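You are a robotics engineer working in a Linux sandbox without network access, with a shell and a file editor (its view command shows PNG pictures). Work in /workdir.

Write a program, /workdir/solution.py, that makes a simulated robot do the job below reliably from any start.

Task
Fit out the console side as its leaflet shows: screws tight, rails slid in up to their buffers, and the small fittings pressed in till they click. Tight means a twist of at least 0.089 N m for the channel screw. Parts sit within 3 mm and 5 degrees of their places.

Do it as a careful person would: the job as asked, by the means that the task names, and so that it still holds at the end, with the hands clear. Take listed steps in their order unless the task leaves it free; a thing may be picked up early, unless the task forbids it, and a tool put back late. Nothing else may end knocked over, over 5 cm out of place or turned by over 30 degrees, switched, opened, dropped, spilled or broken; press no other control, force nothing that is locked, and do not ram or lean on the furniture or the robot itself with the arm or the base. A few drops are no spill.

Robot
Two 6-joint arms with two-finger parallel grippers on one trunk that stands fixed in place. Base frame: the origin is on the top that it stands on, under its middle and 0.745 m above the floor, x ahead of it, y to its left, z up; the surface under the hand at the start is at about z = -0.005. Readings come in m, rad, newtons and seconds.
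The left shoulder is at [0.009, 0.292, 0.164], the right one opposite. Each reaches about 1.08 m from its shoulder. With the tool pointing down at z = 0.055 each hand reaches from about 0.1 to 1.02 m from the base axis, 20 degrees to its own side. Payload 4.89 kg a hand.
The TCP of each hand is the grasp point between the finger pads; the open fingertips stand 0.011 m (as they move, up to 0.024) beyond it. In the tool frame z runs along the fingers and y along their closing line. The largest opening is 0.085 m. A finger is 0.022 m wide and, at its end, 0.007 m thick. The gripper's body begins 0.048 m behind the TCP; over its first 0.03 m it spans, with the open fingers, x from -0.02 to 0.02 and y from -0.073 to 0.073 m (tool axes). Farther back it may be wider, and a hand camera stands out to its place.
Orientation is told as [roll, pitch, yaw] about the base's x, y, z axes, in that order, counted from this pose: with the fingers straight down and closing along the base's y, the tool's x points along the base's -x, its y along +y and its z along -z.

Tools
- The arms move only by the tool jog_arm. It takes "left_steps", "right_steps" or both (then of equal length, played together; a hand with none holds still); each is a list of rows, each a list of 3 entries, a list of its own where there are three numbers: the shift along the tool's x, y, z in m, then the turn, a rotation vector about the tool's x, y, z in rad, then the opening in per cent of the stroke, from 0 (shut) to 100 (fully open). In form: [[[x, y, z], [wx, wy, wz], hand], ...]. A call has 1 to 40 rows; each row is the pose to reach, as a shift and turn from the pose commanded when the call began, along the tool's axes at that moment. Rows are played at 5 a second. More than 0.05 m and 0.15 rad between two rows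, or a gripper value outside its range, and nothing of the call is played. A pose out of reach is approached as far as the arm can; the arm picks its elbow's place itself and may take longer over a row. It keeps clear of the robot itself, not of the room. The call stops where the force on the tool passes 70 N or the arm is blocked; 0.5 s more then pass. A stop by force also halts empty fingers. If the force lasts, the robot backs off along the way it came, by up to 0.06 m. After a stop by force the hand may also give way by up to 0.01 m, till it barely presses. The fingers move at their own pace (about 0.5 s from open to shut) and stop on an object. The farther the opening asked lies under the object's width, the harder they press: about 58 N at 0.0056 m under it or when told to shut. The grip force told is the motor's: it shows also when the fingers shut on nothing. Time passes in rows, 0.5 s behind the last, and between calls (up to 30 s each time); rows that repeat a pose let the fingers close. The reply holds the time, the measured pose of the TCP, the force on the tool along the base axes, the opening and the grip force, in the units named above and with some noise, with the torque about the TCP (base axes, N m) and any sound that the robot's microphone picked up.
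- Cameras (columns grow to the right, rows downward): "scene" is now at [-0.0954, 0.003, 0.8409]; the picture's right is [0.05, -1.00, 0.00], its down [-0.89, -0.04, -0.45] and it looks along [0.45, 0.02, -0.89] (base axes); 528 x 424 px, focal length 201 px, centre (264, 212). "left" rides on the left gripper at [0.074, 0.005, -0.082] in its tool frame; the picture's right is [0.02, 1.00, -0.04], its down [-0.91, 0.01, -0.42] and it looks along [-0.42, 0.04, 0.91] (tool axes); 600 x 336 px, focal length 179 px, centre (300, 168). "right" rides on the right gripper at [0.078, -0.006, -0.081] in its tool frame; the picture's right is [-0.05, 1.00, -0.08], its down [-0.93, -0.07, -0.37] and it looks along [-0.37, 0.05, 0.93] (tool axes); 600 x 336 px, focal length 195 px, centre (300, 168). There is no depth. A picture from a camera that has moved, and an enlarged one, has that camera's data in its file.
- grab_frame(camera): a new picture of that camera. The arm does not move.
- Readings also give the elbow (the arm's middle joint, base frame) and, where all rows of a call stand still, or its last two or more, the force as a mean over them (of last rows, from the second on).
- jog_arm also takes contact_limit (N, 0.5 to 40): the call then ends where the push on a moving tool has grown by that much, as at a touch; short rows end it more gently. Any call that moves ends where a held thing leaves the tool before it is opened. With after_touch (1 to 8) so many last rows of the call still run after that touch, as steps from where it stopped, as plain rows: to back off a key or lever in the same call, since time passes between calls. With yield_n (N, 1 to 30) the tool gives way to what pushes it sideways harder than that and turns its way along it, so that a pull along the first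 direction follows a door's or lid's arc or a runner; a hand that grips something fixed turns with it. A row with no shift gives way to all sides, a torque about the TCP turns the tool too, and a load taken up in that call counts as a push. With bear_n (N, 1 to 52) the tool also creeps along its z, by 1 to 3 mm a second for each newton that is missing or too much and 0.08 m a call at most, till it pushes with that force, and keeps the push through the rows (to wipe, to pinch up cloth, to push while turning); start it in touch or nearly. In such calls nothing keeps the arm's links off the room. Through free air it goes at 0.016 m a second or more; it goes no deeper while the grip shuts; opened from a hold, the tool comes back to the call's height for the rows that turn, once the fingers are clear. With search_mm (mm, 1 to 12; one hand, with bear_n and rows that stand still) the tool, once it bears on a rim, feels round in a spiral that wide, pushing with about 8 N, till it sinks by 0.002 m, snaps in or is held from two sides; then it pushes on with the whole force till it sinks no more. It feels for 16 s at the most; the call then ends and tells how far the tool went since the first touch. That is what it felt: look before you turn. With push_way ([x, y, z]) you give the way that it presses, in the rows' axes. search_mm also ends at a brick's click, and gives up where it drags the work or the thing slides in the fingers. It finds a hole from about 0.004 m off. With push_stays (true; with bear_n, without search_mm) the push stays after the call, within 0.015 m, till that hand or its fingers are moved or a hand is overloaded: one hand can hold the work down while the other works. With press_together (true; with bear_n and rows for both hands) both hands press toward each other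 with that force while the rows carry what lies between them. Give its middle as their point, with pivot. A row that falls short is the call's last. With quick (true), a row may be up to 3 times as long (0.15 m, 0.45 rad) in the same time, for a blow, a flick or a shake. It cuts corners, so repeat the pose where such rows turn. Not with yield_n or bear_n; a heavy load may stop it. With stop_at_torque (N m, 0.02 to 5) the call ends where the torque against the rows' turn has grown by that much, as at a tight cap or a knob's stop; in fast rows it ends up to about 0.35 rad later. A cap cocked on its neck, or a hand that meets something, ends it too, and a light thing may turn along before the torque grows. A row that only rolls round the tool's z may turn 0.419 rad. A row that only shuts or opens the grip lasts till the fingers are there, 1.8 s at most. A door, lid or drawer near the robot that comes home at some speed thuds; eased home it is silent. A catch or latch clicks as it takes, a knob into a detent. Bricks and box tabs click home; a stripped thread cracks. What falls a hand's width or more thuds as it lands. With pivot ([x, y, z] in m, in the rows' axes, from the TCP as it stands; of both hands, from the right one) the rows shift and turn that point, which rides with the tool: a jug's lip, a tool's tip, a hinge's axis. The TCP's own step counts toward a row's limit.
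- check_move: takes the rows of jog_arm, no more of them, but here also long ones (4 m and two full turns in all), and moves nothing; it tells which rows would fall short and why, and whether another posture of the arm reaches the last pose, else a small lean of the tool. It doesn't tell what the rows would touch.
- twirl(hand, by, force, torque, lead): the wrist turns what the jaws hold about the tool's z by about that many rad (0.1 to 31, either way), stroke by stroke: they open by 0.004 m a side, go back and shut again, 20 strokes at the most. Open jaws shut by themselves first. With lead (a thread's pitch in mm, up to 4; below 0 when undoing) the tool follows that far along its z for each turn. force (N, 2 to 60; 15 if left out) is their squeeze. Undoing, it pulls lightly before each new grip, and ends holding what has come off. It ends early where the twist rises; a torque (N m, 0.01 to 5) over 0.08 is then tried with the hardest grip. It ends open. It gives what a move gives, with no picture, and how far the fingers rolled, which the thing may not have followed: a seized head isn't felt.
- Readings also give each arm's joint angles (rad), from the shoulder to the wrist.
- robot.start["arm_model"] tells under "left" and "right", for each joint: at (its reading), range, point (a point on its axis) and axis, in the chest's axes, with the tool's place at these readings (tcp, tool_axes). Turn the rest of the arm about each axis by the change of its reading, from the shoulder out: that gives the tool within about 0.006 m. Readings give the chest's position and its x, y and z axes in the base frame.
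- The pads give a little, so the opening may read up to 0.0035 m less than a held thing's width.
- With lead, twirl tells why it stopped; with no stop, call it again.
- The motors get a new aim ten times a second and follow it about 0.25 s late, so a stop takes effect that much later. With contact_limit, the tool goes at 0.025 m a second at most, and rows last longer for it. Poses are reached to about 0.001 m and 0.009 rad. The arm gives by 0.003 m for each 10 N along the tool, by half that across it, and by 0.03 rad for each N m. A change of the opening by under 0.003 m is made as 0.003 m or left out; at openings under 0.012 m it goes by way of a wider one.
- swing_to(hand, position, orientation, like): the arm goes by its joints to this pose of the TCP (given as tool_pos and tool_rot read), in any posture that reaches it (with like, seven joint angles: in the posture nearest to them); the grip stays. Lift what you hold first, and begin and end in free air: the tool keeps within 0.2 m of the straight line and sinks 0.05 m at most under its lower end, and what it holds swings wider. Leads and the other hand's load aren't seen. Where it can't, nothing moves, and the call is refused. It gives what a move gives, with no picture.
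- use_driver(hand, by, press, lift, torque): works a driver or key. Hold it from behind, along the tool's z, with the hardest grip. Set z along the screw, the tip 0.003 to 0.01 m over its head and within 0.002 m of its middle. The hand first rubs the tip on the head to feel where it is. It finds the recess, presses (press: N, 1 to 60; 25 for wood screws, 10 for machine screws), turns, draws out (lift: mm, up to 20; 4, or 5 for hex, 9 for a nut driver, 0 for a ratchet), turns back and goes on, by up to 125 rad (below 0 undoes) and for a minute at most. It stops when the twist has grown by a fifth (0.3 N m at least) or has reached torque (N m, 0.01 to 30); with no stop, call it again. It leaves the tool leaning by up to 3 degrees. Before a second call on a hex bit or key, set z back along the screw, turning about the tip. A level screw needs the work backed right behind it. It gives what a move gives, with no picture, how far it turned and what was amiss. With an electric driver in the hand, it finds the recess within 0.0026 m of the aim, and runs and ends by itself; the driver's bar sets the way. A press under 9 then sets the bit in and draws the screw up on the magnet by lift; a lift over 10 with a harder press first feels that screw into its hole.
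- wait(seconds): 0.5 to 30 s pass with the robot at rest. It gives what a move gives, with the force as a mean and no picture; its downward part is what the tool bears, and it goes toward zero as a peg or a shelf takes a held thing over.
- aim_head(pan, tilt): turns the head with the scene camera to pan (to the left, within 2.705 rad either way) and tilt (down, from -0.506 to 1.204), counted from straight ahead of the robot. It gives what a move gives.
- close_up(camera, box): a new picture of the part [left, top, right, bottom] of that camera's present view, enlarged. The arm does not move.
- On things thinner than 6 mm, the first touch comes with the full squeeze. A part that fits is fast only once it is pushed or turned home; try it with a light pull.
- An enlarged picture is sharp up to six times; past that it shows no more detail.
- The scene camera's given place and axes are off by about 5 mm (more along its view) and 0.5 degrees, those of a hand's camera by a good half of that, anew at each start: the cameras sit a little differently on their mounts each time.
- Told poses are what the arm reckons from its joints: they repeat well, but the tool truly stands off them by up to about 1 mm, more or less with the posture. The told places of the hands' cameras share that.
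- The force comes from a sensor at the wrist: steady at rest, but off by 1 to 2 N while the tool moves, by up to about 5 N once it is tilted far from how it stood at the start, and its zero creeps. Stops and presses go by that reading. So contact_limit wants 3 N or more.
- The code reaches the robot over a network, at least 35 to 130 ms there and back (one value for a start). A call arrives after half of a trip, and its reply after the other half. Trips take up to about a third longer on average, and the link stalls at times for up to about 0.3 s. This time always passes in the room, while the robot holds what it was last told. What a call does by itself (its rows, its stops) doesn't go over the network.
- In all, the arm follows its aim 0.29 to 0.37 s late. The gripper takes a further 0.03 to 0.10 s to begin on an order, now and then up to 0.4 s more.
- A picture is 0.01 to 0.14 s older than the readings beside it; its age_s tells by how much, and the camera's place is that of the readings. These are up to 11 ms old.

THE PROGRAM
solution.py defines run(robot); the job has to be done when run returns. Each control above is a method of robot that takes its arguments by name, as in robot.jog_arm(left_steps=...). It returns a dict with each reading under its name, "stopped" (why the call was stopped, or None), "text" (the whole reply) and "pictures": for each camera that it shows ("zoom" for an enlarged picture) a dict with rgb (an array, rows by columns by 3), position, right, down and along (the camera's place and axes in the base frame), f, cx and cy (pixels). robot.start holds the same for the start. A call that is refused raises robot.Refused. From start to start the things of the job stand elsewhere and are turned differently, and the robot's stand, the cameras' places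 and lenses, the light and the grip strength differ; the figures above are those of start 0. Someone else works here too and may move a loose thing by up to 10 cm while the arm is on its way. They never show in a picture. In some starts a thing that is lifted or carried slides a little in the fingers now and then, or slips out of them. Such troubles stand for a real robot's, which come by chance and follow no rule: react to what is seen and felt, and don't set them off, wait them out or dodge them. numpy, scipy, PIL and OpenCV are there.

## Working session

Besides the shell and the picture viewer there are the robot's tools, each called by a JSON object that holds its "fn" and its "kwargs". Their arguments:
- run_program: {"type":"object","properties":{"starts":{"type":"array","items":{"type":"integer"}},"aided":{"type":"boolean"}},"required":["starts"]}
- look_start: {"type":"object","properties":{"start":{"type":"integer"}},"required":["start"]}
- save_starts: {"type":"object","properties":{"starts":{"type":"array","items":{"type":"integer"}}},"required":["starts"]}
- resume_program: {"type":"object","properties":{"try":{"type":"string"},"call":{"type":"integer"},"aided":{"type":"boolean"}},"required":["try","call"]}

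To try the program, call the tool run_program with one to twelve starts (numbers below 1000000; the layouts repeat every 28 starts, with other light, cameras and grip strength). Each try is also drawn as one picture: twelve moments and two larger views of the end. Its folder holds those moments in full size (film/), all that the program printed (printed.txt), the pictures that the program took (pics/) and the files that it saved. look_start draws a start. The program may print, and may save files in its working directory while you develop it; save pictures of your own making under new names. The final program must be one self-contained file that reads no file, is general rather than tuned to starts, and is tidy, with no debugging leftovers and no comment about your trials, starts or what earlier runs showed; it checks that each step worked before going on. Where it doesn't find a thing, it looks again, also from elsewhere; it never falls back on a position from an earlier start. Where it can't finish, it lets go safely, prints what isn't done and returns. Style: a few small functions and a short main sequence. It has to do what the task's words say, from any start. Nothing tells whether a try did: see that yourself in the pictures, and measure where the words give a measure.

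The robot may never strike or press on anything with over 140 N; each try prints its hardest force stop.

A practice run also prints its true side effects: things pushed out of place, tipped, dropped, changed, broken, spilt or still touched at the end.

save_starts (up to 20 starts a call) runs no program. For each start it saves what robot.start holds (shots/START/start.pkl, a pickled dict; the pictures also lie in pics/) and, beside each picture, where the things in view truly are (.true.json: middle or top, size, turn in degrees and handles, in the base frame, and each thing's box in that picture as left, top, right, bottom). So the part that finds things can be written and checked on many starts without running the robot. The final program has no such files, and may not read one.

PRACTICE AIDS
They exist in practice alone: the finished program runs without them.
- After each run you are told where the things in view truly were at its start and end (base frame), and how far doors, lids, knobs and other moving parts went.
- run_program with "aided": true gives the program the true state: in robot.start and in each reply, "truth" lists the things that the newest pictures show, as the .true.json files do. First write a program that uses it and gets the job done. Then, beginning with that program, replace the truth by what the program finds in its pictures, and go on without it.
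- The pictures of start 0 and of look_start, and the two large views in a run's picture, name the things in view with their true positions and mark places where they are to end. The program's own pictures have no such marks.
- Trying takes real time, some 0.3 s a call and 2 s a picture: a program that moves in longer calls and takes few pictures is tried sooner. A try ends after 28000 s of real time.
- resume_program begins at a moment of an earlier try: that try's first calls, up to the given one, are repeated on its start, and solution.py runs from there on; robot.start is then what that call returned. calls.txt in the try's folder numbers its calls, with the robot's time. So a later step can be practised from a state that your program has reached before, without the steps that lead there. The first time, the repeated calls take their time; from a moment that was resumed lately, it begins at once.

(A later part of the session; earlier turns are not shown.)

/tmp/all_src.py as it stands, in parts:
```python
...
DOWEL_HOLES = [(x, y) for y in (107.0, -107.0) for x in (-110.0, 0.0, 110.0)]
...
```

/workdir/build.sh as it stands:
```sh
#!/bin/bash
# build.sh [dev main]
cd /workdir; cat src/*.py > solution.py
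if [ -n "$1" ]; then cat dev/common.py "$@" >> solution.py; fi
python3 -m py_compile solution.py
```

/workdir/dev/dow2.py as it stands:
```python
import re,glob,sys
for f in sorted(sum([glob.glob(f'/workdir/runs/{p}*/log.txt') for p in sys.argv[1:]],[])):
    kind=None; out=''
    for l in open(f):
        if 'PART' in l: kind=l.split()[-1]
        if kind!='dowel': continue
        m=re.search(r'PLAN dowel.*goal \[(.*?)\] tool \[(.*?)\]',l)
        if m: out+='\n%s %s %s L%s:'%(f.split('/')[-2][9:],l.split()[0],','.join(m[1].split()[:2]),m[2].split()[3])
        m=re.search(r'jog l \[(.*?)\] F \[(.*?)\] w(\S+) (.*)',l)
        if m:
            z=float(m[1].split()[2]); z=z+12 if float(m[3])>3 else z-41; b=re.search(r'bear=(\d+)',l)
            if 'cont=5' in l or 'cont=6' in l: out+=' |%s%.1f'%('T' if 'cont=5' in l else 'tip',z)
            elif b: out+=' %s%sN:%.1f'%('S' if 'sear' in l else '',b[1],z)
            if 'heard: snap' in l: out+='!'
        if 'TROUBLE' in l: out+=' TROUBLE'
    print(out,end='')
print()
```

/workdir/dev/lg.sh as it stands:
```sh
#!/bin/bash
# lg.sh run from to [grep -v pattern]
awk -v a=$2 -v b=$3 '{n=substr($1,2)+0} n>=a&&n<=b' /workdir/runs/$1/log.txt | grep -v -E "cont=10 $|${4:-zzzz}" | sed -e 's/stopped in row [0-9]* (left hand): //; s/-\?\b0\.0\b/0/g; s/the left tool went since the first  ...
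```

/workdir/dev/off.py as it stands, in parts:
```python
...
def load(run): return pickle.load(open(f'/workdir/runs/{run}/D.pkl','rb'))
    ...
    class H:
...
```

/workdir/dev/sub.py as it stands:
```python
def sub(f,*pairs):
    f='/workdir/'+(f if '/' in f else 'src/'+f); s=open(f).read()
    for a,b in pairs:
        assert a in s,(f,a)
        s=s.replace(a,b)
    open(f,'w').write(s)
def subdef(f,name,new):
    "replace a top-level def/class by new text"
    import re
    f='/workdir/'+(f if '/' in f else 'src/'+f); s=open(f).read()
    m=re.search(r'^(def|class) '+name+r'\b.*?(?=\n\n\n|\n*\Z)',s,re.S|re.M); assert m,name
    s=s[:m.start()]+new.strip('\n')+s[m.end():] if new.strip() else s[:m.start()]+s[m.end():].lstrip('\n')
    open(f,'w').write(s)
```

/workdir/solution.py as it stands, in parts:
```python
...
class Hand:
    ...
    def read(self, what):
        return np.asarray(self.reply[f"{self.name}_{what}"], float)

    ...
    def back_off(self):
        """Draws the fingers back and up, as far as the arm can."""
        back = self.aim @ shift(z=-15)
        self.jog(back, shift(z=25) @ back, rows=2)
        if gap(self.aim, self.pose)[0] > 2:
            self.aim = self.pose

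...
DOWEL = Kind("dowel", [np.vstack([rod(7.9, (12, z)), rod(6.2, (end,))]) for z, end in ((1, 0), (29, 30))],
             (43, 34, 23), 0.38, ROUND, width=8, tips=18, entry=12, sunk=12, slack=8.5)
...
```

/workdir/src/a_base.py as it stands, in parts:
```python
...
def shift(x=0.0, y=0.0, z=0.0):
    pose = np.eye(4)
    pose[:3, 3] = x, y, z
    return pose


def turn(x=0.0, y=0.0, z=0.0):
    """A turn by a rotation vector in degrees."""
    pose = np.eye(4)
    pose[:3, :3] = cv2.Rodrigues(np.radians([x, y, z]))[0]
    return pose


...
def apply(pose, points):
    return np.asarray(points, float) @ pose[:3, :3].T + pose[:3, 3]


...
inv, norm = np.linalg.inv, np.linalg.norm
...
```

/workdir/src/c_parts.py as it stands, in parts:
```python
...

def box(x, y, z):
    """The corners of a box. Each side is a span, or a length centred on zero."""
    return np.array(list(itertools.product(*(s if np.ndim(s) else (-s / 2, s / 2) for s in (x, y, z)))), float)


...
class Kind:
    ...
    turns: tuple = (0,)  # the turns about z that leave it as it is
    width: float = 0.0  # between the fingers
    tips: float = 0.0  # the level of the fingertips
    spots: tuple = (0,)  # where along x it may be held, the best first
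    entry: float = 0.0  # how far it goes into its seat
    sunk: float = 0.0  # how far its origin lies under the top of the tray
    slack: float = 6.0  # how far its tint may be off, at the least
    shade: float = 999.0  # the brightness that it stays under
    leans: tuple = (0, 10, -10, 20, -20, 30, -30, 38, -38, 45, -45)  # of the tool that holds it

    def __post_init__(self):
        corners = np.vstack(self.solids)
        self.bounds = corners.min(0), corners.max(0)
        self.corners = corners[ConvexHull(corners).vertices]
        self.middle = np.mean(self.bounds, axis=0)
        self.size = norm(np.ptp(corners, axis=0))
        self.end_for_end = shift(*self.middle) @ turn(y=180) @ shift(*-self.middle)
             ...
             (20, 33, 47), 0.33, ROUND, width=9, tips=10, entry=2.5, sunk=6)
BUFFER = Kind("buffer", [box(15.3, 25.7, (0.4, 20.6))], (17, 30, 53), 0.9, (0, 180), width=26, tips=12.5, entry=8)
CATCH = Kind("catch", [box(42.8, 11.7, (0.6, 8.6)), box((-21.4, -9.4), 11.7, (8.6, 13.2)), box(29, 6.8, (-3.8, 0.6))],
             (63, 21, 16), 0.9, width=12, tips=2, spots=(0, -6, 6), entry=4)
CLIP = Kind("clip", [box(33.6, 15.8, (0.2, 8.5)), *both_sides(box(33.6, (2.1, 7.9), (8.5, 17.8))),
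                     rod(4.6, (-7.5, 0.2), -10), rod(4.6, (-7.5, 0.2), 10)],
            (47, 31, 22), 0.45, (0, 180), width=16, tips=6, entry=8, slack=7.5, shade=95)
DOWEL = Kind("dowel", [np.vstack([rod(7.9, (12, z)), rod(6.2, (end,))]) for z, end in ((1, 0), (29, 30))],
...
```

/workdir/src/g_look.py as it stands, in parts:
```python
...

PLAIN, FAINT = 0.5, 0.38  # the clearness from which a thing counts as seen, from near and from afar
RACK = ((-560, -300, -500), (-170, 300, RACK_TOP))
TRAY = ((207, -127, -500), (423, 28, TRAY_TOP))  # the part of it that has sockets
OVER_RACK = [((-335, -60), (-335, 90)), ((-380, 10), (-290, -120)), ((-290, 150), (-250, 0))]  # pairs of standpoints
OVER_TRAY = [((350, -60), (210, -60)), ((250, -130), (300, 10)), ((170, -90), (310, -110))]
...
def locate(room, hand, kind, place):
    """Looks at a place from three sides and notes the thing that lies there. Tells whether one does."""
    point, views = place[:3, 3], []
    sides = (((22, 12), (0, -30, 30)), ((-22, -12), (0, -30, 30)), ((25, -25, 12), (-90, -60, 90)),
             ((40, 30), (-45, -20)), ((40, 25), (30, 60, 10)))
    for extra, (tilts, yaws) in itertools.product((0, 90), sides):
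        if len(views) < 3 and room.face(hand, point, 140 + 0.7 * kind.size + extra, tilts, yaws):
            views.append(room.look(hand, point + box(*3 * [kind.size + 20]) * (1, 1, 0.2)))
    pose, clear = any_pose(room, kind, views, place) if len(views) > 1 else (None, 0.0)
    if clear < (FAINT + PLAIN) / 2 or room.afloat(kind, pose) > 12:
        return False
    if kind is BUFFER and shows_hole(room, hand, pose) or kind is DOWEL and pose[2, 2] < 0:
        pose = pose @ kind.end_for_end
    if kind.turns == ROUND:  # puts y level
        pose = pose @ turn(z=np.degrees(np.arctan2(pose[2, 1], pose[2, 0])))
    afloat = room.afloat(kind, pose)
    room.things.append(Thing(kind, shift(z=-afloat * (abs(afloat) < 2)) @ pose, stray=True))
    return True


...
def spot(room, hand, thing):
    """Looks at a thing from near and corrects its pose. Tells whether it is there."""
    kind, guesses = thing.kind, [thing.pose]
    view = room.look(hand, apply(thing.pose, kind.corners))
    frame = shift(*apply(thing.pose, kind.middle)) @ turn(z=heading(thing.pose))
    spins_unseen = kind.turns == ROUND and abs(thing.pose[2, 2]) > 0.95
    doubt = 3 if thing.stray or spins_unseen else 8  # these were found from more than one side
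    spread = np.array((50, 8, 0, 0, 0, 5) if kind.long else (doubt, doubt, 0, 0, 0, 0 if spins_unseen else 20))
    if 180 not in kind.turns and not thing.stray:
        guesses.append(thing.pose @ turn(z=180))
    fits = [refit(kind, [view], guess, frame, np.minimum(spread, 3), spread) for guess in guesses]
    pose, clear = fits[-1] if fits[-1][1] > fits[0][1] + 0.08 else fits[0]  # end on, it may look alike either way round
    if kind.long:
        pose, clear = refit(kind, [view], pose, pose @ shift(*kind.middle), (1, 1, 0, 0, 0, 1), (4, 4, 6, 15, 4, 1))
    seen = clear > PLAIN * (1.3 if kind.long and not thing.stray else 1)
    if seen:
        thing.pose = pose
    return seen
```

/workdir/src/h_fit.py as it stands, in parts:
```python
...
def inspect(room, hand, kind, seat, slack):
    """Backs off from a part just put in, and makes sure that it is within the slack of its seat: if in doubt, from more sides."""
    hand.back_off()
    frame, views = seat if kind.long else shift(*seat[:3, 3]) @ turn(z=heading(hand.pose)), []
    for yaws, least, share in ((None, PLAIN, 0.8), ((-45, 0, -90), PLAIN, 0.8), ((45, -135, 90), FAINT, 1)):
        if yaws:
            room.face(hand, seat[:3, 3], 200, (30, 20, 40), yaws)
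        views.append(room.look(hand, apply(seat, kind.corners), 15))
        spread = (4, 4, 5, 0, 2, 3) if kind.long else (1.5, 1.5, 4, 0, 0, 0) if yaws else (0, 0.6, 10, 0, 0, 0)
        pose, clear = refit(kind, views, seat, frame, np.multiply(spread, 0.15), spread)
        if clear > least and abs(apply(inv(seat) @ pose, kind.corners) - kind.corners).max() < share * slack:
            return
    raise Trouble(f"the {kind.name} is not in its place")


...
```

```bash
cd /workdir && python3 - <<'E'
exec(open('dev/sub.py').read())
sub('c_parts.py',("""    leans: tuple =""","""    sure: float = PLAIN  # the clearness from which it counts as found; less where nothing else has its colour
    leans: tuple ="""),
("""def box(x, y, z):""","""PLAIN, FAINT = 0.5, 0.38  # the clearness from which a thing counts as seen, from near and from afar


def box(x, y, z):"""),
("""(17, 30, 53), 0.9, (0, 180), width=26, tips=12.5, entry=8)""","""
              (17, 30, 53), 0.9, (0, 180), width=26, tips=12.5, entry=8, sure=0.3)"""),
("spots=(0, -6, 6), entry=4)","spots=(0, -6, 6), entry=4, sure=0.3)"),
("slack=7.5, shade=95)","slack=7.5, shade=95, sure=0.41)"))
s=open('src/c_parts.py').read().replace('20.6))], \n','20.6))],\n'); open('src/c_parts.py','w').write(s)
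sub('g_look.py',("PLAIN, FAINT = 0.5, 0.38  # the clearness from which a thing counts as seen, from near and from afar\n",""),
("if clear < (FAINT + PLAIN) / 2 or","if clear < 0.88 * kind.sure or"),
("seen = clear > PLAIN * (1.3","seen = clear > kind.sure * (1.3"))
E
./build.sh; grep -n "sure" solution.py | cut -c1-150; awk 'length>130' solution.py | wc -l
W=150 dev/lg.sh 082_start520 140 160 'height\|jog l' | head -12; grep -h "PLAN rail" runs/082*/log.txt | sed 's/.*goal//' | awk '{print $(NF-1)}' | sort -n | uniq -c | tr '\n' ';'; echo; python3 dev/dow2.py 082_start515 | cut -c1-220 | tail -7;  python3 dev/dow2.py 082_start524 | cut -c1-220 | tail -2
```

```text
448:    sure: float = PLAIN  # the clearness from which it counts as found; less where nothing else has its colour
485:              (17, 30, 53), 0.9, (0, 180), width=26, tips=12.5, entry=8, sure=0.3)
487:             (63, 21, 16), 0.9, width=12, tips=2, spots=(0, -6, 6), entry=4, sure=0.3)
490:            (47, 31, 22), 0.45, (0, 180), width=16, tips=6, entry=8, slack=7.5, shade=95, sure=0.41)
1123:    if clear < 0.88 * kind.sure or room.afloat(kind, pose) > 12:
1175:    seen = clear > kind.sure * (1.3 if kind.long and not thing.stray else 1)
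1495:    """Backs off from a part just put in, and makes sure that it is within the slack of its seat: if in doubt, from more sides."""
0
#142 FOLLOW [335.2 -84.2 -83.6] true [-0.3 -1.2]
#142 PART screw
#145 PLAN screw at [239 -73 -32 0 -0] tool [239 -73 2 0 -0] c0 w9 goal [-91 -45 0 0 -0] tool [-91 -45 34 0 -0]
#148 spot screw 1.53 [-0.2 -0.1 0 0 0 0] true[-0.2 -0.7 0.6]t0
#149 jog l [239.7 -72.5 19.4] F [0 0 2] w19.2 cont=10 touch
#149 !! not taken screw w19.2 True
#152 PLAN screw at [239 -73 -32 0 30] tool [239 -73 2 0 30] c2 w9 goal [-91 -45 0 0 90] tool [-91 -45 34 0 90]
#155 spot screw 1.46 [-0.3 -0.1 0 0 0 0] true[-0.2 -0.4 0.6]t0
#156 jog l [240.3 -73.2 18.4] F [0 0 1] w19.2 cont=10 touch
#156 !! not taken screw w19.2 True
#159 PLAN screw at [239 -73 -32 0 -30] tool [239 -73 2 0 -30] c3 w9 goal [-91 -45 0 0 -90] tool [-91 -45 34 0 -90]
     17 0;      3 10;      4 20;      1 30;

515 #676 -110,107 L0: |T8.0 8N:6.2 20N:4.3 10N:4.3 20N:4.3 |tip5.2 10N:4.9 20N:4.7 30N:-0.1! 45N:-0.4
515 #711 0,107 L0: |T6.5 20N:3.3 10N:3.2 20N:0.4!
515 #734 110,107 L0: |T9.8 8N:5.0 20N:-0.5!
515 #756 -110,-107 L0: |T9.4 8N:6.5 20N:4.9 10N:4.9 20N:4.8 |tip6.0 10N:5.7 20N:5.6 30N:0.0! 45N:-0.3
515 #790 0,-107 L0: |T8.9 8N:5.9 20N:4.7 10N:4.6 20N:3.8 |tip4.7 10N:4.4 20N:4.3 30N:-0.2! 45N:-0.4
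515 #826 110,-107 L0: |T8.0 8N:5.6 20N:2.2 10N:2.1 20N:0.4!
524 #754 0,-107 L0: |T11.9 8N:9.2 20N:4.6 10N:4.6 20N:3.9 |tip4.7 10N:4.4 20N:4.2 30N:-0.2! 45N:-0.4
524 #789 110,-107 L0: |T9.2 8N:5.8 20N:2.3 10N:2.3 20N:-0.6!
```

```bash
cd /workdir && cat > /tmp/c5.py <<'E'
exec(open('/workdir/dev/off.py').read())
import subprocess,collections
M=collections.defaultdict(list)
for f in sorted(glob.glob('runs/082*/D.pkl')+glob.glob('runs/074*/D.pkl')):
    run=f.split('/')[1]; D=load(run); H={}; PZ=None
    for d in D:
        for t in d.get('T') or []:
            if t['name']=='console side': PZ=shift(*1000*np.array(t['centre']))@turn(z=t['yaw'])@shift(z=9)
        for t in d.get('T') or []:
            if t['name']=='fluted dowel' and PZ is not None:
                p=apply(inv(PZ),1000*np.array(t['centre']))
                for h in DOWEL_HOLES:
                    if norm(p[:2]-h)<4: H['%d,%d'%h]=(round(p[2]-3,1),t['tilt'])
    last={}
    for l in subprocess.run(['python3','dev/dow2.py',run],capture_output=True,text=True).stdout.split('\n'):
        if '!' in l: last[l.split()[2]]='tip' if '45N' in l.split('!')[-1] else 'hand'
    for k in last:
        if k in H: M[last[k]].append(H[k])
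for k,v in M.items(): print(k,len(v),'z',np.percentile([x[0] for x in v],[0,10,50,90,100]),'tilt',np.percentile([x[1] for x in v],[50,90,100]))
E
python3 /tmp/c5.py
```

```text
tip 105 z [-2. -1. -1. 26. 27.] tilt [  1.   1. 180.]
hand 17 z [ 0.   0.   0.  11.4 27. ] tilt [0. 1. 1.]
```

```bash
cd /workdir && python3 - <<'E'
exec(open('dev/sub.py').read())
sub('h_fit.py',("""    hand.back_off()
    if not hand.clicked:
        press_home""","""    hand.back_off()
    if kind is DOWEL or not hand.clicked:
        press_home"""))
E
./build.sh && cp solution.py bak/solution_ctx13b.py && cp -r src bak/src_ctx13b; grep -c "truth" solution.py
```

```text
0
```

{"fn": "run_program", "kwargs": {"starts": [600,601,602,603,604,605,606,607,608,609,610,611]}}

```text
start 600: the program ran to its end; ended at 1831 s after 1477 calls; force stops 0; side effects: none; picture: runs/083_start600/film.png
truly, at the start (base frame, m): runner channel middle [0.061, 0.21, 0.004], turned -83.0 degrees; runner rail middle [0.224, 0.241, 0.013], turned -79.0 degrees; runner channel middle [0.14, 0.232, 0.004], turned -84.0 degrees; runner rail middle [0.294, 0.264, 0.013], turned -79.0 degrees; runner buffer middle [0.286, -0.294, 0.018], turned -71.0 degrees; release catch middle [0.326, -0.349, 0.012], turned -77.0 degrees; panel clip middle [0.297, -0.417, 0.012], turned 13.0 degrees; runner buffer middle [0.277, -0.335, 0.018], turned -88.0 degrees; release catch middle [0.346, -0.436, 0.012], turned -77.0 degrees; panel clip middle [0.311, -0.48, 0.012], turned 13.0 degrees; channel screw middle [0.252, -0.438, 0.009], turned -77.0 degrees; channel screw middle [0.263, -0.486, 0.009], turned -77.0 degrees; fluted dowel middle [0.182, -0.325, 0.01], turned -77.0 degrees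; fluted dowel middle [0.191, -0.364, 0.01], turned -77.0 degrees; fluted dowel middle [0.2, -0.403, 0.01], turned -77.0 degrees; fluted dowel middle [0.209, -0.442, 0.01], turned -77.0 degrees
truly, at the end (base frame, m): runner channel middle [0.285, -0.06, 0.037], turned -77.0 degrees; runner rail middle [0.283, -0.05, 0.048], turned -77.0 degrees; runner channel middle [0.197, -0.08, 0.037], turned -77.0 degrees; runner rail middle [0.195, -0.07, 0.048], turned -77.0 degrees; runner buffer middle [0.223, -0.19, 0.046], turned -77.0 degrees; release catch middle [0.184, -0.022, 0.053], turned -77.0 degrees; panel clip middle [0.231, -0.228, 0.038], turned 103.0 degrees; runner buffer middle [0.31, -0.17, 0.046], turned -77.0 degrees; release catch middle [0.272, -0.002, 0.053], turned -77.0 degrees; panel clip middle [0.319, -0.207, 0.038], turned 103.0 degrees; channel screw middle [0.181, -0.011, 0.031], turned -113.0 degrees; channel screw middle [0.207, -0.123, 0.031], turned -114.0 degrees; fluted dowel middle [0.325, 0.041, 0.035], turned -71.0 degrees; fluted dowel middle [0.35, -0.066, 0.036], turned -71.0 degrees; console side leaflet middle [0.489, 0.087, 0.124], turned -74.0 degrees; console side middle [0.246, -0.09, 0.024], turned -77.0 degrees
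truly, parts that move: way bar (green end pushed in: it drives in; red: o slides from -5 (shut) to 5 (open) mm: 5 at the start, 5 to 5 on the way, 5 at the end
A fresh attempt with the channel: the channel is not in its place.
A fresh attempt with the dowel: the left arm was stopped in row 5 (left hand): the held thing left the tool; the commanded pose is now the measured one.
The console side is fitted out.

start 601: the program ran to its end; ended at 1259 s after 851 calls; force stops 0; side effects: none; picture: runs/083_start601/film.png
truly, at the start (base frame, m): runner channel middle [0.19, 0.402, 0.008], turned -100.0 degrees; runner rail middle [0.361, 0.406, 0.018], turned -83.0 degrees; runner channel middle [0.279, 0.4, 0.008], turned -89.0 degrees; runner rail middle [0.448, 0.381, 0.018], turned -103.0 degrees; runner buffer middle [0.273, -0.138, 0.022], turned -103.0 degrees; release catch middle [0.317, -0.2, 0.017], turned -92.0 degrees; panel clip middle [0.271, -0.259, 0.017], turned -2.0 degrees; runner buffer middle [0.273, -0.199, 0.022], turned -92.0 degrees; release catch middle [0.315, -0.29, 0.017], turned -92.0 degrees; panel clip middle [0.27, -0.324, 0.017], turned -2.0 degrees; fluted dowel middle [0.183, -0.142, 0.015], turned -92.0 degrees; fluted dowel middle [0.182, -0.182, 0.015], turned -92.0 degrees; fluted dowel middle [0.181, -0.222, 0.015], turned -92.0 degrees; fluted dowel middle [0.18, -0.262, 0.015], turned -92.0 degrees; fluted dowel middle [0.179, -0.302, 0.015], turned -92.0 degrees; fluted dowel middle [0.178, -0.342, 0.015], turned -92.0 degrees
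truly, at the end (base frame, m): runner channel middle [0.349, 0.09, 0.041], turned -92.0 degrees; runner rail middle [0.349, 0.099, 0.053], turned -92.0 degrees; runner channel middle [0.259, 0.092, 0.041], turned -92.0 degrees; runner rail middle [0.259, 0.101, 0.053], turned -92.0 degrees; runner buffer middle [0.256, -0.021, 0.051], turned -92.0 degrees; release catch middle [0.26, 0.151, 0.057], turned -92.0 degrees; panel clip middle [0.255, -0.06, 0.043], turned 88.0 degrees; runner buffer middle [0.346, -0.024, 0.05], turned -91.0 degrees; release catch middle [0.35, 0.149, 0.057], turned -91.0 degrees; panel clip middle [0.345, -0.062, 0.043], turned 89.0 degrees; channel screw middle [0.261, 0.162, 0.036], turned -162.0 degrees; fluted dowel middle [0.413, 0.177, 0.04], turned -87.0 degrees; fluted dowel middle [0.41, 0.067, 0.04], turned -97.0 degrees; fluted dowel middle [0.408, -0.043, 0.04], turned -92.0 degrees; console side leaflet middle [0.614, 0.131, 0.128], turned -92.0 degrees; console side middle [0.304, 0.07, 0.029], turned -92.0 degrees
truly, parts that move: way bar (green end pushed in: it drives in; red: o slides from -5 (shut) to 5 (open) mm: 5 at the start, 5 to 5 on the way, 5 at the end
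The console side is fitted out.

start 602: the program ran to its end; ended at 1404 s after 914 calls; force stops 0; side effects: none; picture: runs/083_start602/film.png
truly, at the start (base frame, m): runner channel middle [0.222, 0.368, 0.007], turned -106.0 degrees; runner rail middle [0.415, 0.408, 0.016], turned -83.0 degrees; runner channel middle [0.324, 0.379, 0.007], turned -99.0 degrees; runner rail middle [0.471, 0.423, 0.016], turned -82.0 degrees; runner buffer middle [0.376, -0.172, 0.021], turned -96.0 degrees; release catch middle [0.397, -0.218, 0.015], turned -87.0 degrees; panel clip middle [0.356, -0.28, 0.015], turned 3.0 degrees; runner buffer middle [0.358, -0.204, 0.021], turned -95.0 degrees; release catch middle [0.401, -0.308, 0.015], turned -87.0 degrees; panel clip middle [0.359, -0.345, 0.015], turned 3.0 degrees; fluted dowel middle [0.259, -0.17, 0.013], turned -87.0 degrees; fluted dowel middle [0.261, -0.21, 0.013], turned -87.0 degrees; fluted dowel middle [0.263, -0.25, 0.013], turned -87.0 degrees; fluted dowel middle [0.265, -0.29, 0.013], turned -87.0 degrees; fluted dowel middle [0.267, -0.33, 0.013], turned -87.0 degrees; electric cross screwdriver middle [0.557, -0.291, 0.153], turned -97.0 degrees
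truly, at the end (base frame, m): runner channel middle [0.407, 0.073, 0.04], turned -87.0 degrees; runner rail middle [0.316, 0.078, 0.052], turned -87.0 degrees; runner channel middle [0.317, 0.069, 0.04], turned -87.0 degrees; runner rail middle [0.406, 0.083, 0.052], turned -87.0 degrees; runner buffer middle [0.323, -0.044, 0.049], turned -87.0 degrees; release catch middle [0.314, 0.128, 0.056], turned -87.0 degrees; panel clip middle [0.324, -0.083, 0.041], turned 93.0 degrees; runner buffer middle [0.413, -0.039, 0.049], turned -87.0 degrees; release catch middle [0.404, 0.133, 0.056], turned -87.0 degrees; panel clip middle [0.414, -0.078, 0.041], turned 93.0 degrees; channel screw middle [0.314, 0.139, 0.035], turned -137.0 degrees; fluted dowel middle [0.464, 0.166, 0.039], turned -102.0 degrees; fluted dowel middle [0.47, 0.056, 0.039], turned -86.0 degrees; fluted dowel middle [0.475, -0.054, 0.038], turned -83.0 degrees; console side leaflet middle [0.653, 0.186, 0.127], turned -90.0 degrees; console side middle [0.363, 0.05, 0.027], turned -87.0 degrees
truly, parts that move: way bar (green end pushed in: it drives in; red: o slides from -5 (shut) to 5 (open) mm: 5 at the start, 5 to 5 on the way, 5 at the end; electric cross screwdriver shaft turns from 0 (shut) to 360 (open) degrees: 0.1 at the start, -7515.3 to 0.1 on the way, -7515.3 at the end
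A fresh attempt with the clip: the left arm was stopped in row 8 (left hand): the held thing left the tool; the commanded pose is now the measured one.
The console side is fitted out.

start 603: the program ran to its end; ended at 1293 s after 843 calls; force stops 0; side effects: none; picture: runs/083_start603/film.png
truly, at the start (base frame, m): runner channel middle [0.135, 0.233, 0.004], turned -65.0 degrees; runner rail middle [0.304, 0.28, 0.014], turned -83.0 degrees; runner channel middle [0.217, 0.26, 0.004], turned -71.0 degrees; runner rail middle [0.386, 0.286, 0.014], turned -86.0 degrees; runner buffer middle [0.366, -0.267, 0.018], turned -101.0 degrees; release catch middle [0.39, -0.322, 0.013], turned -79.0 degrees; panel clip middle [0.358, -0.39, 0.013], turned 11.0 degrees; runner buffer middle [0.334, -0.304, 0.018], turned -73.0 degrees; release catch middle [0.407, -0.41, 0.013], turned -79.0 degrees; panel clip middle [0.371, -0.453, 0.013], turned 11.0 degrees; fluted dowel middle [0.247, -0.294, 0.011], turned -79.0 degrees; console side leaflet middle [0.591, 0.039, 0.124], turned -72.0 degrees; electric cross screwdriver middle [0.572, -0.343, 0.151], turned -115.0 degrees; cross screwdriver middle [0.608, -0.267, 0.093], turned -115.0 degrees; way bar (green end pushed in: it drives in; red: o middle [0.568, -0.341, 0.1], slid to 0.005 (shut -0.005, open 0.005); electric cross screwdriver shaft middle [0.573, -0.343, 0.047], turned to 0.1 degrees (shut 0.0, open 360.0)
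truly, at the end (base frame, m): runner channel middle [0.358, -0.032, 0.037], turned -79.0 degrees; runner rail middle [0.268, -0.041, 0.049], turned -79.0 degrees; runner channel middle [0.27, -0.049, 0.037], turned -79.0 degrees; runner rail middle [0.357, -0.024, 0.049], turned -79.0 degrees; runner buffer middle [0.292, -0.16, 0.047], turned -79.0 degrees; release catch middle [0.258, 0.009, 0.053], turned -79.0 degrees; panel clip middle [0.299, -0.198, 0.039], turned 101.0 degrees; runner buffer middle [0.38, -0.144, 0.046], turned -79.0 degrees; release catch middle [0.347, 0.025, 0.053], turned -79.0 degrees; panel clip middle [0.387, -0.181, 0.039], turned 101.0 degrees; channel screw middle [0.256, 0.019, 0.032], turned -135.0 degrees; fluted dowel middle [0.402, 0.067, 0.036], turned -68.0 degrees; fluted dowel middle [0.423, -0.041, 0.036], turned -77.0 degrees; fluted dowel middle [0.444, -0.149, 0.036], turned -82.0 degrees; console side leaflet middle [0.591, 0.039, 0.124], turned -72.0 degrees; console side middle [0.318, -0.061, 0.025], turned -79.0 degrees
truly, parts that move: way bar (green end pushed in: it drives in; red: o slides from -5 (shut) to 5 (open) mm: 5 at the start, 5 to 5 on the way, 5 at the end; electric cross screwdriver shaft turns from 0 (shut) to 360 (open) degrees: 0.1 at the start, 0.1 to 0.1 on the way, 0.1 at the end
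The console side is fitted out.

start 604: the program ran to its end; ended at 1286 s after 809 calls; force stops 0; side effects: none; picture: runs/083_start604/film.png
truly, at the start (base frame, m): runner channel middle [0.174, 0.233, 0.003], turned -77.0 degrees; runner rail middle [0.362, 0.282, 0.013], turned -82.0 degrees; runner channel middle [0.251, 0.244, 0.003], turned -78.0 degrees; runner rail middle [0.426, 0.256, 0.013], turned -83.0 degrees; runner buffer middle [0.349, -0.292, 0.017], turned -92.0 degrees; release catch middle [0.384, -0.35, 0.012], turned -84.0 degrees; panel clip middle [0.347, -0.414, 0.012], turned 6.0 degrees; runner buffer middle [0.328, -0.34, 0.017], turned -85.0 degrees; release catch middle [0.394, -0.439, 0.012], turned -84.0 degrees; panel clip middle [0.354, -0.479, 0.012], turned 6.0 degrees; console side leaflet middle [0.587, 0.047, 0.123], turned -84.0 degrees; electric cross screwdriver middle [0.502, -0.426, 0.15], turned -101.0 degrees; console side middle [0.334, -0.084, 0.024], turned -84.0 degrees; way bar (green end pushed in: it drives in; red: o middle [0.497, -0.425, 0.099], slid to 0.005 (shut -0.005, open 0.005); cross screwdriver middle [0.519, -0.343, 0.092], turned -101.0 degrees; electric cross screwdriver shaft middle [0.502, -0.425, 0.046], turned to 0.1 degrees (shut 0.0, open 360.0)
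truly, at the end (base frame, m): runner channel middle [0.377, -0.059, 0.036], turned -84.0 degrees; runner rail middle [0.375, -0.049, 0.048], turned -84.0 degrees; runner channel middle [0.287, -0.069, 0.036], turned -84.0 degrees; runner rail middle [0.286, -0.06, 0.048], turned -84.0 degrees; runner buffer middle [0.299, -0.181, 0.046], turned -84.0 degrees; release catch middle [0.28, -0.01, 0.052], turned -84.0 degrees; panel clip middle [0.304, -0.219, 0.038], turned 96.0 degrees; runner buffer middle [0.389, -0.171, 0.046], turned -84.0 degrees; release catch middle [0.37, 0.001, 0.052], turned -84.0 degrees; panel clip middle [0.393, -0.21, 0.038], turned 96.0 degrees; channel screw middle [0.279, 0.001, 0.031], turned -123.0 degrees; fluted dowel middle [0.428, 0.037, 0.035], turned -80.0 degrees; fluted dowel middle [0.441, -0.072, 0.035], turned -83.0 degrees; fluted dowel middle [0.453, -0.182, 0.035], turned -87.0 degrees; console side leaflet middle [0.587, 0.047, 0.123], turned -84.0 degrees; console side middle [0.334, -0.084, 0.024], turned -84.0 degrees
truly, parts that move: way bar (green end pushed in: it drives in; red: o slides from -5 (shut) to 5 (open) mm: 5 at the start, 5 to 5 on the way, 5 at the end; electric cross screwdriver shaft turns from 0 (shut) to 360 (open) degrees: 0.1 at the start, -7633.1 to 0.1 on the way, -7633.1 at the end
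The console side is fitted out.

start 605: the program ran to its end; ended at 1787 s after 1719 calls; force stops 0; side effects: none; picture: runs/083_start605/film.png
truly, at the start (base frame, m): runner channel middle [0.196, 0.392, 0.003], turned -87.0 degrees; runner rail middle [0.341, 0.396, 0.012], turned -88.0 degrees; runner channel middle [0.275, 0.398, 0.003], turned -90.0 degrees; runner rail middle [0.422, 0.396, 0.012], turned -80.0 degrees; runner buffer middle [0.305, -0.142, 0.017], turned -87.0 degrees; release catch middle [0.324, -0.204, 0.011], turned -89.0 degrees; panel clip middle [0.281, -0.264, 0.011], turned 1.0 degrees; runner buffer middle [0.283, -0.188, 0.017], turned -131.0 degrees; release catch middle [0.325, -0.294, 0.011], turned -89.0 degrees; panel clip middle [0.282, -0.329, 0.011], turned 1.0 degrees; electric cross screwdriver middle [0.462, -0.302, 0.149], turned -75.0 degrees; way bar (green end pushed in: it drives in; red: o middle [0.457, -0.303, 0.099], slid to 0.005 (shut -0.005, open 0.005); cross screwdriver middle [0.441, -0.22, 0.091], turned -75.0 degrees; electric cross screwdriver shaft middle [0.463, -0.301, 0.046], turned to 0.1 degrees (shut 0.0, open 360.0); console side leaflet middle [0.593, 0.1, 0.123], turned -85.0 degrees; tool block middle [0.452, -0.26, 0.025], turned -75.0 degrees
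truly, at the end (base frame, m): runner channel middle [0.253, 0.086, 0.036], turned -89.0 degrees; runner rail middle [0.254, 0.095, 0.048], turned -89.0 degrees; runner channel middle [0.343, 0.087, 0.036], turned -89.0 degrees; runner rail middle [0.343, 0.097, 0.048], turned -89.0 degrees; runner buffer middle [0.255, -0.027, 0.046], turned -89.0 degrees; release catch middle [0.253, 0.145, 0.052], turned -89.0 degrees; panel clip middle [0.256, -0.066, 0.038], turned 91.0 degrees; runner buffer middle [0.345, -0.026, 0.046], turned -89.0 degrees; release catch middle [0.342, 0.147, 0.052], turned -89.0 degrees; panel clip middle [0.346, -0.065, 0.038], turned 91.0 degrees; channel screw middle [0.252, 0.156, 0.031], turned -139.0 degrees; fluted dowel middle [0.404, 0.177, 0.035], turned -94.0 degrees; fluted dowel middle [0.406, 0.067, 0.035], turned -89.0 degrees; fluted dowel middle [0.407, -0.043, 0.035], turned -86.0 degrees; console side leaflet middle [0.593, 0.1, 0.123], turned -85.0 degrees; console side middle [0.299, 0.066, 0.023], turned -89.0 degrees
truly, parts that move: way bar (green end pushed in: it drives in; red: o slides from -5 (shut) to 5 (open) mm: 5 at the start, 5 to 5 on the way, 5 at the end; electric cross screwdriver shaft turns from 0 (shut) to 360 (open) degrees: 0.1 at the start, -1841.4 to 0.1 on the way, -1841.4 at the end
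The console side is fitted out.

start 606: the program ran to its end; ended at 1311 s after 900 calls; force stops 0; side effects: none; picture: runs/083_start606/film.png
truly, at the start (base frame, m): runner channel middle [0.182, 0.403, 0.009], turned -93.0 degrees; runner rail middle [0.342, 0.399, 0.018], turned -84.0 degrees; runner channel middle [0.274, 0.406, 0.009], turned -88.0 degrees; runner rail middle [0.423, 0.405, 0.018], turned -95.0 degrees; runner buffer middle [0.297, -0.155, 0.022], turned -93.0 degrees; release catch middle [0.345, -0.192, 0.017], turned -88.0 degrees; panel clip middle [0.303, -0.254, 0.017], turned 2.0 degrees; runner buffer middle [0.301, -0.194, 0.022], turned -88.0 degrees; release catch middle [0.348, -0.282, 0.017], turned -88.0 degrees; panel clip middle [0.306, -0.319, 0.017], turned 2.0 degrees; electric cross screwdriver middle [0.482, -0.27, 0.155], turned -105.0 degrees; way bar (green end pushed in: it drives in; red: o middle [0.478, -0.269, 0.104], slid to 0.005 (shut -0.005, open 0.005); cross screwdriver middle [0.505, -0.189, 0.097], turned -105.0 degrees; electric cross screwdriver shaft middle [0.483, -0.27, 0.051], turned to 0.1 degrees (shut 0.0, open 360.0); console side leaflet middle [0.605, 0.212, 0.129], turned -83.0 degrees; tool block middle [0.495, -0.229, 0.031], turned -105.0 degrees
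truly, at the end (base frame, m): runner channel middle [0.36, 0.099, 0.042], turned -88.0 degrees; runner rail middle [0.27, 0.105, 0.053], turned -88.0 degrees; runner channel middle [0.27, 0.095, 0.042], turned -88.0 degrees; runner rail middle [0.359, 0.108, 0.053], turned -88.0 degrees; runner buffer middle [0.274, -0.018, 0.051], turned -88.0 degrees; release catch middle [0.268, 0.155, 0.058], turned -88.0 degrees; panel clip middle [0.275, -0.056, 0.043], turned 92.0 degrees; runner buffer middle [0.363, -0.014, 0.051], turned -88.0 degrees; release catch middle [0.357, 0.158, 0.058], turned -88.0 degrees; panel clip middle [0.365, -0.053, 0.043], turned 92.0 degrees; channel screw middle [0.268, 0.166, 0.036], turned -135.0 degrees; fluted dowel middle [0.419, 0.19, 0.04], turned -88.0 degrees; fluted dowel middle [0.422, 0.08, 0.04], turned -84.0 degrees; fluted dowel middle [0.426, -0.03, 0.04], turned -96.0 degrees; console side leaflet middle [0.605, 0.212, 0.129], turned -83.0 degrees; console side middle [0.316, 0.076, 0.029], turned -88.0 degrees
truly, parts that move: way bar (green end pushed in: it drives in; red: o slides from -5 (shut) to 5 (open) mm: 5 at the start, 5 to 5 on the way, 5 at the end; electric cross screwdriver shaft turns from 0 (shut) to 360 (open) degrees: 0.1 at the start, 0.1 to 0.1 on the way, 0.1 at the end
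A fresh attempt with the dowel: the left arm was stopped in row 13 (left hand): the held thing left the tool; the commanded pose is now the measured one.
The console side is fitted out.

start 607: the program ran to its end; ended at 1310 s after 863 calls; force stops 0; side effects: none; picture: runs/083_start607/film.png
truly, at the start (base frame, m): runner channel middle [0.209, 0.388, 0.006], turned -94.0 degrees; runner rail middle [0.364, 0.377, 0.015], turned -94.0 degrees; runner channel middle [0.291, 0.388, 0.006], turned -100.0 degrees; runner rail middle [0.424, 0.383, 0.015], turned -91.0 degrees; runner buffer middle [0.27, -0.145, 0.02], turned -93.0 degrees; release catch middle [0.307, -0.207, 0.014], turned -93.0 degrees; panel clip middle [0.26, -0.265, 0.014], turned -3.0 degrees; runner buffer middle [0.271, -0.185, 0.02], turned -82.0 degrees; release catch middle [0.303, -0.297, 0.014], turned -93.0 degrees; panel clip middle [0.257, -0.33, 0.014], turned -3.0 degrees; electric cross screwdriver middle [0.492, -0.27, 0.152], turned -74.0 degrees; way bar (green end pushed in: it drives in; red: o middle [0.487, -0.271, 0.102], slid to 0.005 (shut -0.005, open 0.005); cross screwdriver middle [0.47, -0.189, 0.094], turned -74.0 degrees; electric cross screwdriver shaft middle [0.493, -0.27, 0.048], turned to 0.1 degrees (shut 0.0, open 360.0); console side leaflet middle [0.578, 0.165, 0.126], turned -86.0 degrees; tool block middle [0.481, -0.228, 0.028], turned -74.0 degrees
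truly, at the end (base frame, m): runner channel middle [0.344, 0.083, 0.039], turned -92.0 degrees; runner rail middle [0.254, 0.096, 0.051], turned -93.0 degrees; runner channel middle [0.254, 0.087, 0.039], turned -93.0 degrees; runner rail middle [0.345, 0.092, 0.051], turned -92.0 degrees; runner buffer middle [0.249, -0.026, 0.049], turned -93.0 degrees; release catch middle [0.257, 0.146, 0.055], turned -92.0 degrees; panel clip middle [0.247, -0.065, 0.041], turned 88.0 degrees; runner buffer middle [0.339, -0.03, 0.048], turned -92.0 degrees; release catch middle [0.347, 0.142, 0.055], turned -92.0 degrees; panel clip middle [0.337, -0.069, 0.041], turned 88.0 degrees; fluted dowel middle [0.41, 0.169, 0.037], turned -89.0 degrees; fluted dowel middle [0.405, 0.059, 0.038], turned -103.0 degrees; fluted dowel middle [0.4, -0.051, 0.038], turned -96.0 degrees; console side leaflet middle [0.578, 0.165, 0.126], turned -86.0 degrees; console side middle [0.298, 0.064, 0.026], turned -93.0 degrees; cross screwdriver middle [0.47, -0.189, 0.094], turned -74.0 degrees
truly, parts that move: way bar (green end pushed in: it drives in; red: o slides from -5 (shut) to 5 (open) mm: 5 at the start, 5 to 5 on the way, 5 at the end; electric cross screwdriver shaft turns from 0 (shut) to 360 (open) degrees: 0.1 at the start, -7510.9 to 0.1 on the way, -7510.9 at the end
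The console side is fitted out.

start 608: the program ran to its end; ended at 1581 s after 970 calls; force stops 0; side effects: none; picture: runs/083_start608/film.png
truly, at the start (base frame, m): runner channel middle [0.192, 0.388, 0.009], turned -89.0 degrees; runner rail middle [0.362, 0.399, 0.018], turned -91.0 degrees; runner channel middle [0.277, 0.38, 0.009], turned -81.0 degrees; runner rail middle [0.437, 0.41, 0.018], turned -85.0 degrees; runner buffer middle [0.363, -0.144, 0.022], turned -92.0 degrees; release catch middle [0.391, -0.206, 0.017], turned -85.0 degrees; panel clip middle [0.352, -0.269, 0.017], turned 5.0 degrees; runner buffer middle [0.339, -0.224, 0.022], turned -105.0 degrees; release catch middle [0.399, -0.295, 0.017], turned -85.0 degrees; panel clip middle [0.358, -0.334, 0.017], turned 5.0 degrees; channel screw middle [0.297, -0.184, 0.014], turned -85.0 degrees; channel screw middle [0.301, -0.234, 0.014], turned -85.0 degrees; channel screw middle [0.305, -0.283, 0.014], turned -85.0 degrees; electric cross screwdriver middle [0.487, -0.309, 0.155], turned -104.0 degrees; console side leaflet middle [0.617, 0.148, 0.129], turned -79.0 degrees; way bar (green end pushed in: it drives in; red: o middle [0.482, -0.308, 0.104], slid to 0.005 (shut -0.005, open 0.005)
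truly, at the end (base frame, m): runner channel middle [0.39, 0.086, 0.042], turned -85.0 degrees; runner rail middle [0.3, 0.087, 0.053], turned -85.0 degrees; runner channel middle [0.3, 0.078, 0.042], turned -85.0 degrees; runner rail middle [0.389, 0.096, 0.053], turned -85.0 degrees; runner buffer middle [0.31, -0.035, 0.051], turned -85.0 degrees; release catch middle [0.295, 0.137, 0.058], turned -85.0 degrees; panel clip middle [0.313, -0.073, 0.043], turned 96.0 degrees; runner buffer middle [0.399, -0.027, 0.051], turned -85.0 degrees; release catch middle [0.384, 0.145, 0.058], turned -85.0 degrees; panel clip middle [0.403, -0.066, 0.043], turned 94.0 degrees; fluted dowel middle [0.444, 0.18, 0.04], turned -89.0 degrees; fluted dowel middle [0.453, 0.07, 0.04], turned -83.0 degrees; fluted dowel middle [0.463, -0.039, 0.04], turned -80.0 degrees; console side leaflet middle [0.617, 0.148, 0.129], turned -79.0 degrees; console side middle [0.347, 0.061, 0.029], turned -85.0 degrees; cross screwdriver middle [0.508, -0.228, 0.097], turned -104.0 degrees
truly, parts that move: way bar (green end pushed in: it drives in; red: o slides from -5 (shut) to 5 (open) mm: 5 at the start, 5 to 5 on the way, 5 at the end; electric cross screwdriver shaft turns from 0 (shut) to 360 (open) degrees: 0.1 at the start, 0.1 to 0.1 on the way, 0.1 at the end
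A fresh attempt with the channel: the left arm was stopped in row 7 (left hand): the held thing left the tool; the commanded pose is now the measured one.
A fresh attempt with the screw: the screw has slipped.
The console side is fitted out.

start 609: the program ran to its end; ended at 1224 s after 865 calls; force stops 0; side effects: none; picture: runs/083_start609/film.png
truly, at the start (base frame, m): runner channel middle [0.241, 0.392, 0.004], turned -99.0 degrees; runner rail middle [0.41, 0.361, 0.013], turned -92.0 degrees; runner channel middle [0.309, 0.377, 0.004], turned -100.0 degrees; runner rail middle [0.485, 0.37, 0.013], turned -97.0 degrees; runner buffer middle [0.305, -0.178, 0.018], turned -73.0 degrees; release catch middle [0.322, -0.223, 0.012], turned -96.0 degrees; panel clip middle [0.272, -0.278, 0.012], turned -6.0 degrees; runner buffer middle [0.278, -0.219, 0.018], turned -96.0 degrees; release catch middle [0.313, -0.313, 0.012], turned -96.0 degrees; panel clip middle [0.265, -0.343, 0.012], turned -6.0 degrees; electric cross screwdriver middle [0.398, -0.362, 0.15], turned -122.0 degrees; console side leaflet middle [0.595, 0.065, 0.124], turned -93.0 degrees; cross screwdriver middle [0.443, -0.291, 0.092], turned -121.0 degrees; tool block middle [0.422, -0.326, 0.026], turned -121.0 degrees; console side middle [0.329, 0.048, 0.024], turned -96.0 degrees
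truly, at the end (base frame, m): runner channel middle [0.376, 0.064, 0.037], turned -96.0 degrees; runner rail middle [0.288, 0.082, 0.048], turned -96.0 degrees; runner channel middle [0.286, 0.073, 0.037], turned -96.0 degrees; runner rail middle [0.377, 0.073, 0.048], turned -96.0 degrees; runner buffer middle [0.275, -0.039, 0.046], turned -96.0 degrees; release catch middle [0.293, 0.132, 0.053], turned -96.0 degrees; panel clip middle [0.271, -0.078, 0.038], turned 84.0 degrees; runner buffer middle [0.364, -0.049, 0.046], turned -96.0 degrees; release catch middle [0.382, 0.123, 0.053], turned -96.0 degrees; panel clip middle [0.36, -0.088, 0.038], turned 85.0 degrees; channel screw middle [0.293, 0.142, 0.031], turned -151.0 degrees; fluted dowel middle [0.446, 0.146, 0.035], turned -92.0 degrees; fluted dowel middle [0.435, 0.037, 0.036], turned -100.0 degrees; fluted dowel middle [0.424, -0.073, 0.035], turned -98.0 degrees; console side leaflet middle [0.595, 0.065, 0.124], turned -93.0 degrees; console side middle [0.329, 0.047, 0.024], turned -96.0 degrees
truly, parts that move: way bar (green end pushed in: it drives in; red: o slides from -5 (shut) to 5 (open) mm: 5 at the start, 5 to 5 on the way, 5 at the end; electric cross screwdriver shaft turns from 0 (shut) to 360 (open) degrees: -7539 at the start, -7539 to -7539 on the way, -7539 at the end
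The console side is fitted out.

start 610: the program ran to its end; ended at 1366 s after 845 calls; force stops 0; side effects: none; picture: runs/083_start610/film.png
truly, at the start (base frame, m): runner channel middle [0.223, 0.394, 0.005], turned -89.0 degrees; runner rail middle [0.404, 0.359, 0.014], turned -92.0 degrees; runner channel middle [0.334, 0.377, 0.005], turned -92.0 degrees; runner rail middle [0.473, 0.377, 0.014], turned -88.0 degrees; runner buffer middle [0.262, -0.166, 0.019], turned -96.0 degrees; release catch middle [0.319, -0.222, 0.013], turned -95.0 degrees; panel clip middle [0.27, -0.278, 0.013], turned -5.0 degrees; runner buffer middle [0.28, -0.235, 0.019], turned -99.0 degrees; release catch middle [0.311, -0.311, 0.013], turned -95.0 degrees; panel clip middle [0.265, -0.343, 0.013], turned -5.0 degrees; channel screw middle [0.229, -0.184, 0.01], turned -95.0 degrees; channel screw middle [0.225, -0.234, 0.01], turned -95.0 degrees; channel screw middle [0.221, -0.284, 0.01], turned -95.0 degrees; electric cross screwdriver middle [0.431, -0.331, 0.151], turned -77.0 degrees; way bar (green end pushed in: it drives in; red: o middle [0.427, -0.332, 0.101], slid to 0.005 (shut -0.005, open 0.005); console side leaflet middle [0.589, 0.036, 0.125], turned -100.0 degrees
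truly, at the end (base frame, m): runner channel middle [0.366, 0.066, 0.038], turned -95.0 degrees; runner rail middle [0.278, 0.083, 0.05], turned -94.0 degrees; runner channel middle [0.277, 0.074, 0.038], turned -95.0 degrees; runner rail middle [0.367, 0.075, 0.05], turned -94.0 degrees; runner buffer middle [0.268, -0.039, 0.047], turned -95.0 degrees; release catch middle [0.371, 0.125, 0.054], turned -94.0 degrees; panel clip middle [0.265, -0.078, 0.039], turned 85.0 degrees; runner buffer middle [0.357, -0.046, 0.047], turned -95.0 degrees; release catch middle [0.281, 0.133, 0.054], turned -95.0 degrees; panel clip middle [0.354, -0.085, 0.039], turned 86.0 degrees; channel screw middle [0.283, 0.144, 0.033], turned -153.0 degrees; fluted dowel middle [0.436, 0.15, 0.037], turned -90.0 degrees; fluted dowel middle [0.427, 0.041, 0.037], turned -99.0 degrees; fluted dowel middle [0.418, -0.069, 0.037], turned -95.0 degrees; console side leaflet middle [0.589, 0.036, 0.125], turned -100.0 degrees; console side middle [0.32, 0.049, 0.025], turned -95.0 degrees
truly, parts that move: way bar (green end pushed in: it drives in; red: o slides from -5 (shut) to 5 (open) mm: 5 at the start, 5 to 5 on the way, 5 at the end; electric cross screwdriver shaft turns from 0 (shut) to 360 (open) degrees: 0.1 at the start, 0.1 to 0.1 on the way, 0.1 at the end
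The console side is fitted out.

start 611: the program ran to its end; ended at 1329 s after 863 calls; force stops 0; side effects: none; picture: runs/083_start611/film.png
truly, at the start (base frame, m): runner channel middle [0.195, 0.39, 0.009], turned -68.0 degrees; runner rail middle [0.385, 0.396, 0.018], turned -71.0 degrees; runner channel middle [0.287, 0.393, 0.009], turned -67.0 degrees; runner rail middle [0.461, 0.427, 0.018], turned -82.0 degrees; runner buffer middle [0.385, -0.137, 0.023], turned -77.0 degrees; release catch middle [0.411, -0.197, 0.017], turned -84.0 degrees; panel clip middle [0.374, -0.261, 0.017], turned 6.0 degrees; runner buffer middle [0.367, -0.189, 0.023], turned -79.0 degrees; release catch middle [0.42, -0.286, 0.017], turned -84.0 degrees; panel clip middle [0.38, -0.326, 0.017], turned 6.0 degrees; fluted dowel middle [0.271, -0.156, 0.015], turned -84.0 degrees; fluted dowel middle [0.275, -0.196, 0.015], turned -84.0 degrees; fluted dowel middle [0.279, -0.236, 0.015], turned -84.0 degrees; fluted dowel middle [0.284, -0.276, 0.015], turned -84.0 degrees; fluted dowel middle [0.288, -0.316, 0.015], turned -84.0 degrees; fluted dowel middle [0.292, -0.355, 0.015], turned -84.0 degrees
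truly, at the end (base frame, m): runner channel middle [0.405, 0.095, 0.042], turned -84.0 degrees; runner rail middle [0.314, 0.095, 0.054], turned -84.0 degrees; runner channel middle [0.316, 0.086, 0.042], turned -84.0 degrees; runner rail middle [0.404, 0.104, 0.054], turned -84.0 degrees; runner buffer middle [0.328, -0.027, 0.052], turned -84.0 degrees; release catch middle [0.309, 0.145, 0.058], turned -84.0 degrees; panel clip middle [0.332, -0.066, 0.044], turned 96.0 degrees; runner buffer middle [0.417, -0.017, 0.052], turned -84.0 degrees; release catch middle [0.399, 0.154, 0.058], turned -84.0 degrees; panel clip middle [0.422, -0.056, 0.044], turned 97.0 degrees; channel screw middle [0.308, 0.155, 0.037], turned -132.0 degrees; fluted dowel middle [0.457, 0.19, 0.041], turned -85.0 degrees; fluted dowel middle [0.469, 0.081, 0.041], turned -80.0 degrees; console side middle [0.363, 0.069, 0.029], turned -84.0 degrees; console side leaflet middle [0.618, 0.294, 0.129], turned -83.0 degrees; cross screwdriver middle [0.597, -0.185, 0.097], turned -77.0 degrees
truly, parts that move: way bar (green end pushed in: it drives in; red: o slides from -5 (shut) to 5 (open) mm: 5 at the start, 5 to 5 on the way, 5 at the end; electric cross screwdriver shaft turns from 0 (shut) to 360 (open) degrees: 0.1 at the start, 0.1 to 0.1 on the way, 0.1 at the end
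The console side is fitted out.
```

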